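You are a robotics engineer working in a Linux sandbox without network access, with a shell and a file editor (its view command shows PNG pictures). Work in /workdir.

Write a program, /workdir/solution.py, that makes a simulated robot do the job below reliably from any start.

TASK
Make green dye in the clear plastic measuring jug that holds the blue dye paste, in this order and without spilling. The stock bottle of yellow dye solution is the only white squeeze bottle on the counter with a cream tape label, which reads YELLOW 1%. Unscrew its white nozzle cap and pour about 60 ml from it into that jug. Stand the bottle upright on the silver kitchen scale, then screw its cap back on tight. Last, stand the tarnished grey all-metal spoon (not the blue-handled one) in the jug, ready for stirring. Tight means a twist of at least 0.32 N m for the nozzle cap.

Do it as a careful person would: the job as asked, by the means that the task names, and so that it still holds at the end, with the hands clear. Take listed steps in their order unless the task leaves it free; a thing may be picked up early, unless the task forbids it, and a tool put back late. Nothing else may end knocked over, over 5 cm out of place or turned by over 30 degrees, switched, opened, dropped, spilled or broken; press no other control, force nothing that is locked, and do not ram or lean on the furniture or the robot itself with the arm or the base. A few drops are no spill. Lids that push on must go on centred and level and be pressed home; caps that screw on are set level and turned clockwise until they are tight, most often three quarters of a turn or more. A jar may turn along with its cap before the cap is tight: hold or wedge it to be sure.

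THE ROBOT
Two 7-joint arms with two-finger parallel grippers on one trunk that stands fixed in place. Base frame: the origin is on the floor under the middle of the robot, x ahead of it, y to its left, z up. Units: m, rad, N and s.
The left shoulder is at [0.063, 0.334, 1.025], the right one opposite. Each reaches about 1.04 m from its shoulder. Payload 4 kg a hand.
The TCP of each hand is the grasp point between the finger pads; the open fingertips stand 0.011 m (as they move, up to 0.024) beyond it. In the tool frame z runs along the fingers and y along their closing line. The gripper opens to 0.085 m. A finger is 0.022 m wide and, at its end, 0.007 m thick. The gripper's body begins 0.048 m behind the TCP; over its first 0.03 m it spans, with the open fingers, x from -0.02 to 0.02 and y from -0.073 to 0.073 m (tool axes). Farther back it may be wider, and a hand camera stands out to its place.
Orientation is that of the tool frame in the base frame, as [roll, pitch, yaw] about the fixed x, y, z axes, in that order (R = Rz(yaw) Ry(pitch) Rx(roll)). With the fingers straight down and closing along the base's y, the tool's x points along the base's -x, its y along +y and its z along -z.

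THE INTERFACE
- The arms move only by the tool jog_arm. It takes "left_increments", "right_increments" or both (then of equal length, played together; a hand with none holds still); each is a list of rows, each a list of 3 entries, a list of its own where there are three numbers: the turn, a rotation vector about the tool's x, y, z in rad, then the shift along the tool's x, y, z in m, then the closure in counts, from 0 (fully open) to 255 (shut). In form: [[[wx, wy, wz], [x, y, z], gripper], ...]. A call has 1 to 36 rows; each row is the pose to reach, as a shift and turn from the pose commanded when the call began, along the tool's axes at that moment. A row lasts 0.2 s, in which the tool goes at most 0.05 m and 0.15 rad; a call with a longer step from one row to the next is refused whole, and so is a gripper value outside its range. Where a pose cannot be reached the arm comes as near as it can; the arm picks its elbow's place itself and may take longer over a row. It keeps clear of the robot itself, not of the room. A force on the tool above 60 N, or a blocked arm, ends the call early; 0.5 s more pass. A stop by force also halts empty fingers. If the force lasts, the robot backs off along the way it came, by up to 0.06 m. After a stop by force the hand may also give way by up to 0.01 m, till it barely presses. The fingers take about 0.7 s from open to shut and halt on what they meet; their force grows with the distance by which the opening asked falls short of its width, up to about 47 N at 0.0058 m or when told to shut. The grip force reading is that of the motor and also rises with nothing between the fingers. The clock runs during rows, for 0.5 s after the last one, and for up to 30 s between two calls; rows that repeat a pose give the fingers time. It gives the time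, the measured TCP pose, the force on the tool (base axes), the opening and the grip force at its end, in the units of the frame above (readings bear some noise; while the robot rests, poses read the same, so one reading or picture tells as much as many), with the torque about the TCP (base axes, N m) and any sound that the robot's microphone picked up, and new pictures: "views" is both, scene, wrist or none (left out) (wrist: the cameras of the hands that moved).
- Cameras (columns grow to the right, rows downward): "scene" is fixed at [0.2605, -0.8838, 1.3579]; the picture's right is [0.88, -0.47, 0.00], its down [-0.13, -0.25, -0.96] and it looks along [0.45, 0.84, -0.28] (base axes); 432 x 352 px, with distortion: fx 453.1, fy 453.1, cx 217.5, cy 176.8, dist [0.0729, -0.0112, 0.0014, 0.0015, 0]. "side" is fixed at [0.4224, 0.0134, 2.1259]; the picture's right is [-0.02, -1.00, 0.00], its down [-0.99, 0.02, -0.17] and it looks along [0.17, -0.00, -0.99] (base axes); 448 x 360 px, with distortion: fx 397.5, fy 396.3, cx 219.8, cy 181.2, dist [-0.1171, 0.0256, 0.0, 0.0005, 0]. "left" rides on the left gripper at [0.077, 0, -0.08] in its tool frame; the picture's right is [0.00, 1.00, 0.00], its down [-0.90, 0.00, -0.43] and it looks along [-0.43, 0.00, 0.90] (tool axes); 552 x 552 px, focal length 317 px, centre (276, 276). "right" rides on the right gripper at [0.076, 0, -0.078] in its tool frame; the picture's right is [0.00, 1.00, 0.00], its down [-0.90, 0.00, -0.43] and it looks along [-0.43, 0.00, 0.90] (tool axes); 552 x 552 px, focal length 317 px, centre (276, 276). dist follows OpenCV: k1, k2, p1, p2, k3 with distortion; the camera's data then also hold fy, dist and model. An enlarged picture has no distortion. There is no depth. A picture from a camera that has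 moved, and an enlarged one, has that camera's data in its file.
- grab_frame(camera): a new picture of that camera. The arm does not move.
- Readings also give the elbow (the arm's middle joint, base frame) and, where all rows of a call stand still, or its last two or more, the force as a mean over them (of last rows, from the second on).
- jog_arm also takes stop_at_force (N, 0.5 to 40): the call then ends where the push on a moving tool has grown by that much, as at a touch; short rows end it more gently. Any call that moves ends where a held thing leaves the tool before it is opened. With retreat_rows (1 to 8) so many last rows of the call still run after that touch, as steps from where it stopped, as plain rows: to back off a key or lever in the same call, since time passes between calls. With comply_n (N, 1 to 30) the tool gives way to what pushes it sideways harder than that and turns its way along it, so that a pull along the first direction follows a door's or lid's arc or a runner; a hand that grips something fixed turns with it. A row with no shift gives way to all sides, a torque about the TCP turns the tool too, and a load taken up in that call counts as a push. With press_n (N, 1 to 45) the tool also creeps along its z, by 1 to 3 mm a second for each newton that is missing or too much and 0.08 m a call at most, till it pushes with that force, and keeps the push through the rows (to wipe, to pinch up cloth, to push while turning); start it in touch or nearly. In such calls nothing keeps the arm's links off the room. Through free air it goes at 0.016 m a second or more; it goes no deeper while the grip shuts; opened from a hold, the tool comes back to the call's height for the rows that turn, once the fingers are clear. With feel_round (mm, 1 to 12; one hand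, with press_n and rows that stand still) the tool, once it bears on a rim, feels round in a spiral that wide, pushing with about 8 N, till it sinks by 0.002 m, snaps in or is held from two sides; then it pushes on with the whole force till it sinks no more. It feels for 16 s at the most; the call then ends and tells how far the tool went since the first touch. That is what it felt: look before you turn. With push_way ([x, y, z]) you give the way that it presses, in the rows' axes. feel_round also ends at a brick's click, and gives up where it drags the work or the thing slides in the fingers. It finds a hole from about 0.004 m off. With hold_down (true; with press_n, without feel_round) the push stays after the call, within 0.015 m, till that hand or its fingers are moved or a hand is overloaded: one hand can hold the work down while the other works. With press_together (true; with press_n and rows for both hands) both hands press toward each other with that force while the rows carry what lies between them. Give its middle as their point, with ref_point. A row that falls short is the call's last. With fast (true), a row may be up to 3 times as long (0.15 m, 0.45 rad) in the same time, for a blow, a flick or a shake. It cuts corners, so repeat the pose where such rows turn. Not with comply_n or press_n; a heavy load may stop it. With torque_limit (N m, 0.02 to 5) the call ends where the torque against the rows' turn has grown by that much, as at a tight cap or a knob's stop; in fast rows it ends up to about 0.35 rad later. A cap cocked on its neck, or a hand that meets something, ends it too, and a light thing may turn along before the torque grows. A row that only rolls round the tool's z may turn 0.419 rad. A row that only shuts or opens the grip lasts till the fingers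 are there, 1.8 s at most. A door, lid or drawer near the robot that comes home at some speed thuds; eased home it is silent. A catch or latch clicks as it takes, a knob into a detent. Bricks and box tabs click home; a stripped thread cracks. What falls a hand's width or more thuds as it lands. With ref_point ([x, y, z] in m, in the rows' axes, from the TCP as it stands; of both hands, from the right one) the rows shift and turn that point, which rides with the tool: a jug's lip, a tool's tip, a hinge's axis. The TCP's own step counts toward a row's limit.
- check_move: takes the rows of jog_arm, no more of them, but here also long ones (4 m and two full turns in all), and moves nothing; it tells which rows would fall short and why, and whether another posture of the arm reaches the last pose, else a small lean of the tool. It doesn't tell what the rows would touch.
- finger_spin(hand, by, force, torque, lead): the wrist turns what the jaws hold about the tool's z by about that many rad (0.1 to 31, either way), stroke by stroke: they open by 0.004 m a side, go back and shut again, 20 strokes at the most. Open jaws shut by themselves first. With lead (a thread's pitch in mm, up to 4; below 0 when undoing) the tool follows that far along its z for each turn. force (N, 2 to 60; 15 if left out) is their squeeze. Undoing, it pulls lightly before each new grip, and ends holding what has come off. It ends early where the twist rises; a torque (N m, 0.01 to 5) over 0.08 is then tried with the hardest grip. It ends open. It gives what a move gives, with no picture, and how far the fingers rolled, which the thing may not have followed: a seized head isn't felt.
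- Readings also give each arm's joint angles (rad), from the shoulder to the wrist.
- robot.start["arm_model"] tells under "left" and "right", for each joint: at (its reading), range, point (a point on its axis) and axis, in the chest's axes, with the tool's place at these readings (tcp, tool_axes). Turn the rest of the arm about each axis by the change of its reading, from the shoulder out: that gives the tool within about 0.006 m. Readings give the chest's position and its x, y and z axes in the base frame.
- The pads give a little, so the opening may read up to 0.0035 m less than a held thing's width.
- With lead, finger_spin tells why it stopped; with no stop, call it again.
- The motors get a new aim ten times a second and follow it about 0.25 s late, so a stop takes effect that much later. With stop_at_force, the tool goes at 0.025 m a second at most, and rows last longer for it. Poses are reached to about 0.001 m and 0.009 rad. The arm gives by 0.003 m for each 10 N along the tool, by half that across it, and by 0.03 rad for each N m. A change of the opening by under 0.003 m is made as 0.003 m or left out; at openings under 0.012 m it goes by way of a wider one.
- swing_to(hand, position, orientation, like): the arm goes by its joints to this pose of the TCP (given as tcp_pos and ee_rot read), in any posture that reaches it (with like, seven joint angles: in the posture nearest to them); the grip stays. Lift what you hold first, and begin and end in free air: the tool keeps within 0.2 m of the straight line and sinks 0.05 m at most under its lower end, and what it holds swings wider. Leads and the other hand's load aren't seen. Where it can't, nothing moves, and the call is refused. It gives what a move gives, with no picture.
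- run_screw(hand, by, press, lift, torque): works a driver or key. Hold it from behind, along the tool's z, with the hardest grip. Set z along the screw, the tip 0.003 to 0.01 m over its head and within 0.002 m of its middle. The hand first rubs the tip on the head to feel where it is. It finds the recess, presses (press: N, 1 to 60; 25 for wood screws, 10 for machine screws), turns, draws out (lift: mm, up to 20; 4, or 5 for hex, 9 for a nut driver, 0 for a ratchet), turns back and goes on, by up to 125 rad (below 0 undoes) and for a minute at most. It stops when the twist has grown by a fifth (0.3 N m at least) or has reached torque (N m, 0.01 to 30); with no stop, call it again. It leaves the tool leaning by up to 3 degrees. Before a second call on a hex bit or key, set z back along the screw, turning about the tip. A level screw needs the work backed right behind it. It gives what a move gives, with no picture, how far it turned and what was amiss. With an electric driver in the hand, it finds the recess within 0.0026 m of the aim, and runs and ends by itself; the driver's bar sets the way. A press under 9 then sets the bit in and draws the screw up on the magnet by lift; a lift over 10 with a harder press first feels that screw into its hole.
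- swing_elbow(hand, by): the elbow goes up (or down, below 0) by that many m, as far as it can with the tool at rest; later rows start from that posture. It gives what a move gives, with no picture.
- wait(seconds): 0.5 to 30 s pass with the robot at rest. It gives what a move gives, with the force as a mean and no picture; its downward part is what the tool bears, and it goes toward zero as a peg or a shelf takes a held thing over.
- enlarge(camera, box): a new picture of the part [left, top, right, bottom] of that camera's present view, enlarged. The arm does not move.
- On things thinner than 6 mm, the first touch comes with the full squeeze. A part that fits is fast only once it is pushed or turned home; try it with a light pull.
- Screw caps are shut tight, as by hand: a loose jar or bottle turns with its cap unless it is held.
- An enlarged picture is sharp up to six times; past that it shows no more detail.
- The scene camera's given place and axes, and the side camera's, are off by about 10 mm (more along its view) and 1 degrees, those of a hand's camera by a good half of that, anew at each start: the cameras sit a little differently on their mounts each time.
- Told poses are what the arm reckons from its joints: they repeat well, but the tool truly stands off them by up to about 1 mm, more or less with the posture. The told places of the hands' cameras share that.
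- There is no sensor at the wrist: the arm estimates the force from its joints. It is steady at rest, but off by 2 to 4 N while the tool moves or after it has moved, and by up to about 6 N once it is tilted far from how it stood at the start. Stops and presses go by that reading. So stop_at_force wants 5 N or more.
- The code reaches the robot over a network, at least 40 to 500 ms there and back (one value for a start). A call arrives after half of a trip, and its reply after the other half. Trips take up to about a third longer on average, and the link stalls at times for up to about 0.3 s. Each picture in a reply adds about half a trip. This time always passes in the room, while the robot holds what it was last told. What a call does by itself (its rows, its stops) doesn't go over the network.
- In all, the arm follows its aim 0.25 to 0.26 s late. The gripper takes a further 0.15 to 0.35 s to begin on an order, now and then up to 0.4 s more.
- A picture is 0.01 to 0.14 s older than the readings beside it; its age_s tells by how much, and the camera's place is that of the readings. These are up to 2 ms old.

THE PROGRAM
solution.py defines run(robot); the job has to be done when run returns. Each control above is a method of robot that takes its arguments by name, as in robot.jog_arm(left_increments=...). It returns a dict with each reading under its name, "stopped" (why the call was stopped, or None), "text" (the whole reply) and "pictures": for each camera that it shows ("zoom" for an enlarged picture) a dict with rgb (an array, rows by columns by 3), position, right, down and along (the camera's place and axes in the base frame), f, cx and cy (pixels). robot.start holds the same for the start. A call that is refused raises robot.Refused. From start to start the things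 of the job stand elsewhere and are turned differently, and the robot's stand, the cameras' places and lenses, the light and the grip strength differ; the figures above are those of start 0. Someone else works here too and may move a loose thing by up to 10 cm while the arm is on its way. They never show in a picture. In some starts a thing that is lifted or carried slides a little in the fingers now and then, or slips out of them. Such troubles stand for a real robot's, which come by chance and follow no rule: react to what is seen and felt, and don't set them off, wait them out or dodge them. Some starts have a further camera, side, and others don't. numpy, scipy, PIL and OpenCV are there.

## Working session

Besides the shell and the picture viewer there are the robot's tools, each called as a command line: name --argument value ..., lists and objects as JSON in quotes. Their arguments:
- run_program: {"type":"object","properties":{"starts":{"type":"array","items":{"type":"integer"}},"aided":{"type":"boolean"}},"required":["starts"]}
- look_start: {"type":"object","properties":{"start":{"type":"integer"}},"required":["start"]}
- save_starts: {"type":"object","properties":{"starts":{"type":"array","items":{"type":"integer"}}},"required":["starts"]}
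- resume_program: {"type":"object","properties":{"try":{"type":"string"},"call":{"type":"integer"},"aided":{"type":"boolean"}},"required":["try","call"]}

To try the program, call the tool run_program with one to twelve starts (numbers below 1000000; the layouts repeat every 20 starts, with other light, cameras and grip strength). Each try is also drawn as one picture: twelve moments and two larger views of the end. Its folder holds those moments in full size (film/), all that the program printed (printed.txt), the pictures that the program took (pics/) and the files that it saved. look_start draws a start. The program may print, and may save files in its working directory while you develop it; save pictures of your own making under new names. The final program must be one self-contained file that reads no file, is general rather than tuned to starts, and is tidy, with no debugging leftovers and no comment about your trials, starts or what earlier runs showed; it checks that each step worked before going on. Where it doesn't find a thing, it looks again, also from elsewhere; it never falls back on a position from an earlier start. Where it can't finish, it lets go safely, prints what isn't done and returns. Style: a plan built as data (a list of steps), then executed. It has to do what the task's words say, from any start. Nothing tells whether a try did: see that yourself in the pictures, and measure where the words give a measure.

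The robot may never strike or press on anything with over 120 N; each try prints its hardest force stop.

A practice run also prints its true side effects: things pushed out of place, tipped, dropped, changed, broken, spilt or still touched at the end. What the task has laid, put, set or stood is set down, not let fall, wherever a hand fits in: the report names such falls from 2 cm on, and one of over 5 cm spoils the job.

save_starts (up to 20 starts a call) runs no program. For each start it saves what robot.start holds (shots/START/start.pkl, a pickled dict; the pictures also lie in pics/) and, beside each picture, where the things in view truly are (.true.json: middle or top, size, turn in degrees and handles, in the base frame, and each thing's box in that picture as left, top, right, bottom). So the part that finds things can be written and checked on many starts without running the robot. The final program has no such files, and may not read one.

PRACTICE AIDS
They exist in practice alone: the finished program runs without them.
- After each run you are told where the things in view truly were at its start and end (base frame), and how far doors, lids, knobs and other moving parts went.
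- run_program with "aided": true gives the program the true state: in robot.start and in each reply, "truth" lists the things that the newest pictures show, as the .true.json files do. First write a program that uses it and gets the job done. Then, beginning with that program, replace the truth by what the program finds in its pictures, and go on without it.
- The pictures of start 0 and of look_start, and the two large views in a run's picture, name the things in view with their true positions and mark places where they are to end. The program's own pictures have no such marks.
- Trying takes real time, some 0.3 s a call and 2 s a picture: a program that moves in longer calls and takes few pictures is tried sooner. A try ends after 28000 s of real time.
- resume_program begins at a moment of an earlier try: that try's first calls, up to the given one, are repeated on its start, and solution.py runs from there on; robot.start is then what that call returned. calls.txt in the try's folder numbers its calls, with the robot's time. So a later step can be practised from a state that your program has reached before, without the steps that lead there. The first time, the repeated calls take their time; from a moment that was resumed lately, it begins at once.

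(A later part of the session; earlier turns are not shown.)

```bash
cd /workdir; cat solution.py; echo ------; cat dev/wrap.py; echo ------; cat dev/part1.py
```

```text
import sys; sys.path.insert(0,'/workdir/dev')
import wrap
def run(robot): wrap.run(robot,quiet=True)
------
"""dev wrapper: logs every call, adds truth to reports"""
import sys,pickle,traceback,time; sys.path.insert(0,'/workdir/dev')
import numpy as np, cv2
import sol
np.set_printoptions(precision=4,suppress=True,linewidth=170)
class Proxy:
    def __init__(s,robot): s._r=robot; s.start=robot.start; s.Refused=robot.Refused; s.log=[]; s.lines=[]; s.clock=0
    def __getattr__(s,name):
        f=getattr(s._r,name)
        def g(**kw):
            r=f(**kw); s.clock=r.get('clock',s.clock)
            k={a:b for a,b in r.items() if a!='pictures'}
            k['pictures']={c:{**{a:b for a,b in p.items() if a!='rgb'},'png':cv2.imencode('.png',np.asarray(p['rgb']))[1]} for c,p in (r.get('pictures') or {}).items()}
            s.log.append((name,kw,k)); return r
        return g
def run(robot,main=None,quiet=False):
    p=Proxy(robot)
    def report(t):
        line=f'{len(p.log):3d} {p.clock:5.0f}{t}'; p.lines.append(line)
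        if not quiet: print(line)
    sol.report=report
    sol.print=lambda t:(p.lines.append(f'{len(p.log):3d} {p.clock:5.0f} == {t}'),print(f'== {t}') if not quiet or t.startswith(('stopped','done')) else None)
    try: (main or sol.run)(p)
    except Exception: traceback.print_exc(file=sys.stdout)
    pickle.dump({'log':p.log,'lines':p.lines,'start':{k:v for k,v in robot.start.items() if k!='pictures'}},open('log.pkl','wb'))
    open('lines.txt','w').write('\n'.join(p.lines)+'\n')
------
"""Make green dye: uncap the yellow stock, pour 60 ml into the jug, recap the bottle on the scale,
and stand the grey spoon in the jug.

The left hand holds, pours and places the bottle and fetches the spoon; the right hand works the cap.
Everything is found by fitting outlines to the edges in the hand cameras' pictures.
"""
import math
from math import radians

import cv2
import numpy as np
from scipy.spatial.transform import Rotation

UP = np.array([0.0, 0.0, 1.0])
COUNTER = 0.90                                  # height of the work top
WORK_AREA = ((0.46, 0.98), (-0.62, 0.70))       # the part of it that is searched
CAMERA_IN_TOOL = np.array([0.077, 0.0, -0.08])

BOTTLE_RADIUS = 0.0253
NECK_RADIUS, NECK_TOP = 0.0162, 0.1615
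LABEL_SPAN = (0.062, 0.090)
CAP_RADIUS, CAP_HEIGHT, CAP_SEAT = 0.019, 0.0135, 0.164     # the seat is the height of its top when tight
JUG_RADIUS, JUG_HEIGHT = 0.0552, 0.111
SCALE_HEIGHT = 0.018


class Trouble(Exception):
    """A step cannot be finished."""


# ---------------------------------------------------------------- geometry

def pose(position, rotation=np.eye(3)):
    frame = np.eye(4)
    frame[:3, :3], frame[:3, 3] = rotation, position
    return frame


def poses(rows):
    """Frames for rows of a shift and a rotation vector."""
    rows = np.reshape(rows, (-1, 6))
    frames = np.tile(np.eye(4), (len(rows), 1, 1))
    frames[:, :3, 3], frames[:, :3, :3] = rows[:, :3], Rotation.from_rotvec(rows[:, 3:]).as_matrix()
    return frames


def turn(vector):
    return Rotation.from_rotvec(vector).as_matrix()


def turn_between(a, b):
    """Rotation vector, in the base axes, that takes frame a's axes to frame b's."""
    return Rotation.from_matrix(b[:3, :3] @ a[:3, :3].T).as_rotvec()


def shifted(frame, shift):
    return pose(frame[:3, 3] + shift, frame[:3, :3])


def turned(frame, vector, about):
    return pose(about + turn(vector) @ (frame[:3, 3] - about), turn(vector) @ frame[:3, :3])


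def place(frame, point):
    return np.asarray(point) @ frame[:3, :3].T + frame[:3, 3]


def heading(azimuth):
    return np.array([math.cos(azimuth), math.sin(azimuth), 0.0])


def bearing(vector):
    return math.atan2(vector[1], vector[0])


def aim(azimuth, dip, roll=0.0):
    """Tool axes with z at this azimuth and dip, the camera on top before the roll."""
    z = heading(azimuth) * math.cos(dip) - UP * math.sin(dip)
    x = heading(azimuth) * math.sin(dip) + UP * math.cos(dip)
    return np.column_stack([x, np.cross(z, x), z]) @ turn(UP * roll)


def lean(frame):
    return math.acos(min(1.0, frame[2, 2]))


def apart(a, b):
    return float(np.linalg.norm(a[:3, 3] - b[:3, 3]))


def vantage(target, azimuth, dip, distance, roll=0.0):
    """Tool pose whose camera sees the target clear of the fingers (angles in degrees)."""
    sight = aim(radians(azimuth), radians(dip), radians(roll))
    axes = sight @ turn([0, radians(13), 0])
    return pose(np.asarray(target) - distance * sight[:, 2] - axes @ CAMERA_IN_TOOL, axes)


# ---------------------------------------------------------------- pictures

def lookup(image, uv):
    flat = np.asarray(uv, np.float32).reshape(-1, 2)
    padded = np.resize(flat, (-(-len(flat) // 1024), 1024, 2))
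    values = cv2.remap(image, padded, None, cv2.INTER_LINEAR)
    return values.reshape(-1, image.shape[2])[:len(flat)].reshape(*np.shape(uv)[:-1], -1)


def edge_field(image, free):
    """Contrast-normalised edges as doubled-angle vectors, with the mask as a third layer."""
    smooth = cv2.GaussianBlur(image, (0, 0), 0.8)
    gx, gy = (cv2.Sobel(smooth, -1, dx, 1 - dx) / 8 for dx in (1, 0))
    energy = (gx * gx + gy * gy).mean(2)
    grain = 3 * float(np.median(energy[free > 0.5])) if free.max() > 0.5 else 0.0
    weight = free / (cv2.GaussianBlur(energy, (0, 0), 3) + grain + 0.5)
    return np.dstack([(gx * gx - gy * gy).mean(2) * weight, 2 * (gx * gy).mean(2) * weight, free])


class Shot:
    """A picture from a hand camera, with the camera's pose."""

    def __init__(self, picture, hand, mount, hide_fingers=True):
        self.hand = hand
        self.rgb = np.asarray(picture["rgb"], np.float32)
        self.focal = picture["f"]
        self.centre = np.array([picture["cx"], picture["cy"]]) - 0.5
        axes = np.column_stack([picture["right"], picture["down"], picture["along"]])
        self.told = pose(picture["position"], Rotation.from_matrix(axes).as_matrix())
        self.pose = self.told @ mount
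        rows, columns = np.indices(self.rgb.shape[:2])
        across, down = (columns - self.centre[0]) / self.focal, (rows - self.centre[1]) / self.focal
        fingers = (down > 0.70) | ((down > 0.12) & (abs(across) > 0.26))
        self.free = np.float32(~fingers if hide_fingers else np.ones_like(fingers))
        self.fields = {}

    def project(self, points):
        local = (points - self.pose[:3, 3]) @ self.pose[:3, :3]
        return local[..., :2] / np.maximum(local[..., 2:], 1e-3) * self.focal + self.centre

    def colours(self, points):
        """Red, green, blue and whether the point is in view."""
        return lookup(np.dstack([self.rgb, self.free]), self.project(points))

    def edges(self, blur):
        if 0 not in self.fields:
            self.fields[0] = edge_field(self.rgb, self.free)
        if blur not in self.fields:
            self.fields[blur] = cv2.GaussianBlur(self.fields[0], (0, 0), blur)
        return self.fields[blur]


def matched_rays(shots):
    """Rays to features that two pictures share: both pictures' numbers and both rays."""
    found = []
    for shot in shots:
        grey = cv2.cvtColor(np.uint8(shot.rgb), cv2.COLOR_RGB2GRAY)
        sift = cv2.SIFT_create(1500, contrastThreshold=0.02, enable_precise_upscale=True)
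        points, looks = sift.detectAndCompute(grey, np.uint8(shot.free))
        if len(points) < 2:
            raise Trouble(f"the {shot.hand} camera shows nothing")
        rays = np.c_[(cv2.KeyPoint_convert(points) - shot.centre) / shot.focal, np.ones(len(points))]
        found.append((rays / np.linalg.norm(rays, axis=1)[:, None], np.sqrt(looks / looks.sum(1)[:, None])))
    pairs = []
    for i, (rays_i, looks_i) in enumerate(found):
        for j, (rays_j, looks_j) in enumerate(found[:i]):
            unlike = 1 - looks_i @ looks_j.T
            best, rows = np.argsort(unlike, axis=1)[:, :2], np.arange(len(unlike))
            sure = unlike[rows, best[:, 0]] < 0.64 * unlike[rows, best[:, 1]]
            sure &= unlike.argmin(0)[best[:, 0]] == rows
            pairs.append(np.c_[np.tile([i, j], (sure.sum(), 1)), rays_i[sure], rays_j[best[sure, 0]]])
    return np.vstack(pairs)


def ray_misses(cameras, pairs):
    """By what angle each pair of rays misses, and how far from either camera they meet."""
    first, second = cameras[pairs[:, 0].astype(int)], cameras[pairs[:, 1].astype(int)]
    a = np.einsum("nij,nj->ni", first[:, :3, :3], pairs[:, 2:5])
    b = np.einsum("nij,nj->ni", second[:, :3, :3], pairs[:, 5:8])
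    base, normal = second[:, :3, 3] - first[:, :3, 3], np.cross(a, b)
    sine = np.linalg.norm(normal, axis=1) + 1e-9
    ranges = np.array([(np.cross(base, ray) * normal).sum(1) / sine ** 2 for ray in (b, a)])
    return (normal * base).sum(1) / sine / np.hypot(*ranges), ranges


def calibrate(shots):
    """How each hand camera truly sits on its mount, from features seen from several poses."""
    told = np.array([shot.told for shot in shots])
    side = np.array([shot.hand == "right" for shot in shots], int)
    pairs = matched_rays(shots)
    miss, ranges = ray_misses(told, pairs)
    pairs = pairs[(abs(miss) < 0.04) & (ranges.min(0) > 0.15) & (ranges.max(0) < 2)]
    spread = np.r_[np.tile([0.006] * 3 + [0.008] * 3, 2), np.tile([0.0006] * 3 + [0.0015] * 3, len(shots))]

    def cameras(x):
        frames = poses(x * spread)
        return told @ frames[2:] @ frames[side]

    def misses(x):
        return ray_misses(cameras(x), pairs)[0]

    x = np.zeros(len(spread))
    for tolerance in (0.01, 0.005, 0.003, 0.002, 0.0015, 0.0015, 0.0015, 0.0015):
        miss = misses(x)
        slope = np.array([(misses(x + 1e-3 * unit) - miss) / 1e-3 for unit in np.eye(len(x))]).T
        weight = (tolerance / (tolerance ** 2 + miss ** 2)) ** 2
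        x -= np.linalg.solve(slope.T @ (slope * weight[:, None]) + np.eye(len(x)), slope.T @ (weight * miss) + x)
    for shot, camera in zip(shots, cameras(x)):
        shot.pose = camera
    return dict(zip(("left", "right"), poses(x * spread))), int((abs(misses(x)) < 0.003).sum())


# ---------------------------------------------------------------- outlines

def lathed(sides=(), rings=()):
    """Outline of a round thing. Sides are (r, z) to (r, z) with a count; rings are r, z, two angles
    from the line to the eye, and a count. The outline maps eyes to edge points and directions."""
    rows = [[r0 + (r1 - r0) * t, z0 + (z1 - z0) * t, 0, side, r1 - r0, z1 - z0, 0]
            for (r0, z0), (r1, z1), count in sides for t in (np.arange(count) + 0.5) / count for side in (-1, 1)]
    rows += [[r, z, radians(first + (last - first) * t), 0, 0, 0, 1]
             for r, z, first, last, count in rings for t in (np.arange(count) + 0.5) / count]
    r, z, angle, side, outward, upward, around = np.float32(rows).T

    def outline(eyes):
        grazing = np.arccos(np.minimum(1, r / (np.hypot(eyes[:, :1], eyes[:, 1:2]) + 1e-6)))
        at = np.arctan2(eyes[:, 1:2], eyes[:, :1]) + angle + side * grazing
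        cos, sin = np.cos(at), np.sin(at)
        return (np.stack([r * cos, r * sin, z + 0 * at], -1),
                np.stack([outward * cos - around * sin, outward * sin + around * cos, upward + 0 * at], -1))
    return outline


def drawn(*loops, step=0.005):
    """Outline made of closed loops of (x, y, z) corners."""
    points, ways = [], []
    for loop in loops:
        for a, b in zip(loop, np.roll(loop, -1, 0)):
            count = max(1, round(np.linalg.norm(b - a) / step))
            points += [a + (b - a) * (k + 0.5) / count for k in range(count)]
            ways += [b - a] * count
    return lambda eyes: (np.float32([points]), np.float32([ways]))


def rounded(x, y, z, half_x, half_y, corner):
    return np.array([[x + math.copysign(half_x - corner, math.cos(q + 0.8)) + corner * math.cos(q + a),
                      y + math.copysign(half_y - corner, math.sin(q + 0.8)) + corner * math.sin(q + a), z]
                     for q in np.arange(4) * math.pi / 2 for a in np.linspace(0, math.pi / 2, 4)])


def mirrored(half):
    half = np.array(half) / 1000
    return np.vstack([half, half[::-1] * [1, -1, 1]])


STANDING_BOTTLE = lathed(
    sides=[((BOTTLE_RADIUS, 0.005), (BOTTLE_RADIUS, 0.137), 14), ((CAP_RADIUS, 0.152), (CAP_RADIUS, 0.163), 2),
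           ((0.0046, 0.166), (0.0022, 0.184), 3)],
    rings=[(0.0248, 0.001, -75, 75, 10), (0.0186, CAP_SEAT, -180, 180, 14)])
HELD_BOTTLE = lathed(
    sides=[((BOTTLE_RADIUS, 0.100), (BOTTLE_RADIUS, 0.136), 12), ((BOTTLE_RADIUS, 0.020), (BOTTLE_RADIUS, 0.060), 6),
           ((0.0245, 0.1408), (0.0175, 0.1458), 7), ((NECK_RADIUS, 0.149), (NECK_RADIUS, 0.161), 5)],
    rings=[(NECK_RADIUS, NECK_TOP, -180, 180, 10)])
CAP_FROM_SIDE = lathed(
    sides=[((CAP_RADIUS, -0.012), (CAP_RADIUS, -0.0015), 8), ((0.0046, 0.002), (0.0030, 0.013), 5)],
    rings=[(0.0184, -CAP_HEIGHT, -70, 70, 10), (0.0180, 0.0, -70, 70, 10)])
CAP_FROM_ABOVE = lathed(rings=[(0.0188, -0.002, -180, 180, 40), (0.0047, 0.0015, -180, 180, 12), (0.0022, 0.021, -180, 180, 12)])
JUG = lathed(rings=[(JUG_RADIUS - 0.0014, JUG_HEIGHT, -180, 180, 30), (JUG_RADIUS + 0.0014, JUG_HEIGHT, -174, 186, 30),
                    (0.0395, 0.004, -180, 180, 30)])
SPOUT = drawn(np.array([[0.0463, -0.030, JUG_HEIGHT], [0.066, 0, JUG_HEIGHT], [0.0463, 0.030, JUG_HEIGHT],
                        [0.0635, 0, JUG_HEIGHT]]), step=0.004)
SCALE = drawn(rounded(-0.018, 0, SCALE_HEIGHT, 0.1095, 0.084, 0.018),          # plate, about the pan's middle
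              rounded(-0.103, 0, SCALE_HEIGHT, 0.012, 0.030, 0.0005)[::4],     # display
              rounded(-0.104, -0.055, SCALE_HEIGHT, 0.0096, 0.0096, 0.0095), step=0.008)
SPOON_SIDE = [(-94, 6, 1), (-83, 9, 2), (-35, 6.2, 6), (12, 4, 8), (26, 4.4, 6), (35, 8, 3), (41, 14.5, 2),
              (50, 18.3, 2), (61, 19.5, 2), (72, 18, 2), (82, 14, 2), (89, 8.5, 2), (93, 2.5, 2)]    # mm
SPOON, SPOON_BOWL = drawn(mirrored(SPOON_SIDE)), drawn(mirrored(SPOON_SIDE[5:]))


def edge_hits(shot, outline, frames, blur):
    """For each frame and outline point: how well an edge lies along it, and whether it is in view."""
    camera = np.float32(np.linalg.inv(frames) @ shot.pose)
    points, ways = outline(camera[:, :3, 3])
    points, ways = (points - camera[:, None, :3, 3]) @ camera[:, :3, :3], ways @ camera[:, :3, :3]
    flat = points[..., :2] / np.maximum(points[..., 2:], 1e-3)
    tx, ty = np.moveaxis(ways[..., :2] - flat * ways[..., 2:], -1, 0)
    field = lookup(shot.edges(blur), flat * np.float32(shot.focal) + np.float32(shot.centre))
    return (field[..., 0] * (ty * ty - tx * tx) - field[..., 1] * 2 * tx * ty) / (tx * tx + ty * ty + 1e-12), field[..., 2]


def support(shots, outline, frames, blur):
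    total = seen = 0
    for shot in shots:
        hits, in_view = edge_hits(shot, outline, frames, blur)
        total, seen = total + hits.mean(1), seen + in_view.mean(1)
    return total / (np.maximum(seen, 0.7) + 0.1 * (len(shots) - 1))


def share(shots, outline, frame):
    """The share of the outline that lies on edges."""
    hits, in_view = np.hstack([np.array(edge_hits(shot, outline, frame[None], 1.0))[:, 0] for shot in shots])
    return float((hits > 0.6).sum() / max(in_view.sum(), 0.7 * len(hits) / len(shots)))


def fit(shots, outline, start, spread, blur=3.0, stiffness=0.0):
    """Best frame near the start, and its share. The spread is the doubt in shift and turn along
    the start's axes; the stiffness keeps what the pictures leave open at the start."""
    random = np.random.default_rng(0)
    spread = np.array(spread, float)
    mean, root = np.zeros(6), np.eye(6)
    count = 100 * np.count_nonzero(spread)
    for width in np.round(np.r_[np.geomspace(blur, 0.8, 7), [0.8] * 5] * 2) / 2:
        tries = (mean + random.standard_normal((count, 6)) @ root.T) * (spread > 0)
        worth = support(shots, outline, start @ poses(tries * spread), width) - stiffness * (tries ** 2).sum(1)
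        best = tries[np.argsort(-worth)[:count // 8]]
        root = np.linalg.cholesky((best - mean).T @ (best - mean) / len(best) * 1.3 + 1e-6 * np.eye(6))
        mean = best.mean(0)
    frame = start @ poses(mean * spread)[0]
    return frame, share(shots, outline, frame)


def counter_grid(area, step, height=COUNTER):
    x, y = np.meshgrid(np.arange(*area[0], step), np.arange(*area[1], step))
    return np.dstack([x, y, np.full_like(x, height)])


def peaks(worth, reach, count):
    top = worth >= cv2.dilate(np.float32(worth), np.ones((reach, reach)))
    return sorted(zip(*np.nonzero(top)), key=lambda cell: -worth[cell])[:count]


def round_things(shots, outline, area, count):
    """Likely places of an upright round thing, each with its share of edges."""
    grid = counter_grid(area, 0.005)
    worth = np.float32([support(shots, outline, poses(np.c_[rows.reshape(-1, 3), 0 * rows.reshape(-1, 3)]), 2.5)
                        for rows in grid])
    return [fit(shots, outline, pose(grid[cell]), [0.004, 0.004, 0, 0, 0, 0], 2.5) for cell in peaks(worth, 7, count)]


def flat_things(shots, outline, area, count, step=0.002):
    """Likely poses of a flat thing, from the pictures laid onto its plane."""
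    (points,), (ways,) = outline(None)
    grid = counter_grid(np.add(area, [-0.13, 0.13]), step, COUNTER + points[:, 2].mean())
    views = [shot.colours(grid) for shot in shots]
    field = sum(edge_field(view[..., :3], cv2.erode(np.floor(view[..., 3] + 0.01), np.ones((5, 5)))) for view in views)
    field = cv2.GaussianBlur(field[..., :2] / np.maximum(field[..., 2:], 1), (0, 0), 1.2)
    half = int(np.linalg.norm(points, axis=1).max() / step) + 2
    yaws, worth = np.radians(np.arange(0, 360, 4)), []
    for yaw in yaws:
        columns, rows = np.rint(points @ turn(UP * yaw).T / step).astype(int).T[:2] + half
        angle = 2 * (np.arctan2(ways[:, 1], ways[:, 0]) + yaw)
        kernel = np.zeros((2, 2 * half + 1, 2 * half + 1), np.float32)
        kernel[:, rows, columns] = -np.cos(angle), -np.sin(angle)
        worth.append(sum(cv2.filter2D(field[..., k], -1, kernel[k], borderType=cv2.BORDER_CONSTANT) for k in (0, 1)))
    best = np.argmax(worth, axis=0)
    starts = [pose([*grid[cell][:2], COUNTER], turn(UP * yaws[best[cell]])) for cell in peaks(np.max(worth, 0), 9, count)]
    return [fit(shots, outline, start, [0.003, 0.003, 0, 0, 0, 0.04], 2.0) for start in starts]


# ---------------------------------------------------------------- telling things apart

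def blueness(shots, points):
    """How much bluer than red and green these points look at their bluest, as a log ratio."""
    best = -1.0
    for shot in shots:
        seen = shot.colours(points)
        seen = seen[seen[:, 3] > 0.99]
        if len(seen) > len(points) / 2:
            best = max(best, float(np.median(np.log((seen[:, 2] + 8) / (seen[:, :2].mean(1) + 8)))))
    return best


def label_width(shots, bottle):
    """The widest arc of cream tape, in degrees, that any picture shows on this bottle."""
    widest = 0
    for shot in shots:
        angles = bearing(shot.pose[:3, 3] - bottle[:3, 3]) + np.radians(np.arange(-70, 71, 5))
        ring = bottle[:3, 3] + 0.0245 * np.c_[np.cos(angles), np.sin(angles), 0 * angles]
        yellow, clear = [], True
        for low, high in ((0.030, 0.052), (LABEL_SPAN[0] + 0.003, LABEL_SPAN[1] - 0.003), (0.100, 0.122)):
            seen = shot.colours(ring + np.linspace(low, high, 9)[:, None, None] * UP)
            yellow.append(np.median(np.log((seen[..., :2].mean(-1) + 8) / (seen[..., 2] + 8)), axis=0))
            clear &= seen[..., 3].min(0) > 0.99
        widest = max(widest, 5 * int((clear & (yellow[1] - np.maximum(yellow[0], yellow[2]) > 0.1)).sum()))
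    return widest


def is_stock_bottle(shots, frame):
    return label_width(shots, frame) >= 15


def is_paste_jug(shots, frame):
    """Its bottom is far darker than the counter around it."""
    ring = np.array([heading(angle) for angle in np.arange(24) * math.pi / 12])
    for shot in shots:
        inside, outside = (shot.colours(frame[:3, 3] + radius * ring + 0.004 * UP) for radius in (0.022, 0.075))
        if inside[:, 3].min() > 0.99 and np.median(inside[:, 1]) < 0.7 * np.percentile(outside[:, 1], 75):
            return True
    return False


def is_scale(shots, frame):
    return abs(bearing(frame[:3, 0])) < math.pi / 2      # its display faces the user


def is_grey_spoon(shots, frame):
    handle = place(frame, np.linspace([-0.085, 0, 0.004], [0, 0, 0.006], 12))
    return share(shots, SPOON_BOWL, frame) > 0.4 and blueness(shots, handle) < 0.3


class Kind:
    """How one thing on the counter is found: its outline, the least share, a test and views of it."""

    def __init__(self, name, outline, search, least, test, height, views):
        self.name, self.outline, self.search, self.least, self.test = name, outline, search, least, test
        self.height, self.views = height, views

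    def among(self, shots, area, count):
        found = sorted(self.search(shots, self.outline, area, count), key=lambda pair: -pair[1])
        return next((frame for frame, part in found if part >= self.least and self.test(shots, frame)), None)

    def near(self, shots, frame):
        yaw = 0.04 if self.search is flat_things else 0.0
        frame, part = fit(shots, self.outline, frame, [0.003, 0.003, 0, 0, 0, yaw], 4.0)
        report(f"  {self.name} near {frame[:2, 3].round(4)} {part:.2f}")
        return frame if part >= self.least else None


# views are hand, azimuth, dip and distance
BOTTLE_KIND = Kind("stock bottle", STANDING_BOTTLE, round_things, 0.5, is_stock_bottle, 0.06,
                   [("left", -30, 45, 0.42), ("left", -85, 48, 0.42), ("right", 70, 48, 0.42), ("right", 10, 45, 0.42)])
JUG_KIND = Kind("jug", JUG, round_things, 0.4, is_paste_jug, 0.05,
                [("right", 55, 45, 0.42), ("right", 30, 55, 0.42), ("right", 70, 50, 0.46)])
SCALE_KIND = Kind("scale", SCALE, flat_things, 0.55, is_scale, 0.02,
                  [("right", 30, 55, 0.42), ("right", 5, 60, 0.40), ("right", 50, 55, 0.44)])
SPOON_KIND = Kind("grey spoon", SPOON, flat_things, 0.55, is_grey_spoon, 0.0,
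                  [("left", 0, 70, 0.40), ("left", -35, 68, 0.40), ("left", 35, 68, 0.40)])


def spout_turned(shots, jug):
    """The jug's frame with x toward its spout."""
    frames = pose(jug[:3, 3]) @ poses([[0, 0, 0, 0, 0, yaw] for yaw in np.radians(np.arange(0, 360, 3))])
    return frames[np.argmax(support(shots, SPOUT, frames, 1.0))]


# ---------------------------------------------------------------- the liquid

INNER_RADIUS, INNER_FLOOR = 0.0245, 0.002
POUR_LAG = radians(2.0)      # the flow dies away at this much less tilt than the shape alone gives


def liquid_level(shot, bottle):
    """Height of the liquid over the bottle's foot, from the far edge of its surface; None if unclear."""
    step = 0.00025
    heights = np.arange(0.020, 0.128, step)
    angles = bearing(bottle[:3, 3] - shot.pose[:3, 3]) + np.radians(np.arange(-48, 49, 1.5))
    arc = INNER_RADIUS * np.c_[np.cos(angles), np.sin(angles), 0 * angles]
    seen = shot.colours(place(bottle, heights[:, None] * UP)[:, None] + arc)
    light = cv2.GaussianBlur(np.float32(np.log(seen[..., :3].mean(-1) + 8)), (0, 0), sigmaX=1.5, sigmaY=2.0)
    rise = np.percentile(light[8:] - light[:-8], 35, axis=1)
    rise -= np.median(rise)
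    clear = max(5 * 1.5 * np.median(abs(rise)), 0.4 * rise.max())
    tops = [k for k in range(4, len(rise) - 4) if rise[k] >= clear and rise[k] == rise[k - 4:k + 5].max()]
    report(f"  level {[(round(heights[k + 4], 4), round(float(rise[k]), 3)) for k in tops]} noise {np.median(abs(rise)):.4f}")
    return heights[tops[0] + 4] if tops else None


def millilitres(level):
    return math.pi * INNER_RADIUS ** 2 * (level - INNER_FLOOR) * 1e6


def tilt_that_keeps(volume):
    """The tilt at which the open bottle holds just this many ml."""
    z = np.linspace(INNER_FLOOR, NECK_TOP, 320)
    radius = np.interp(z, [0.139, 0.146], [INNER_RADIUS, NECK_RADIUS - 0.001])
    tilts = np.radians(np.arange(100, 45, -0.25))
    surface = np.clip(((NECK_TOP - z) / np.tan(tilts)[:, None] - radius[-1]) / radius, -1, 1)
    areas = radius ** 2 * (np.arccos(-surface) + surface * np.sqrt(1 - surface ** 2))
    return float(np.interp(volume, areas.sum(1) * (z[1] - z[0]) * 1e6, tilts))


def report(text):
    print(text)
```

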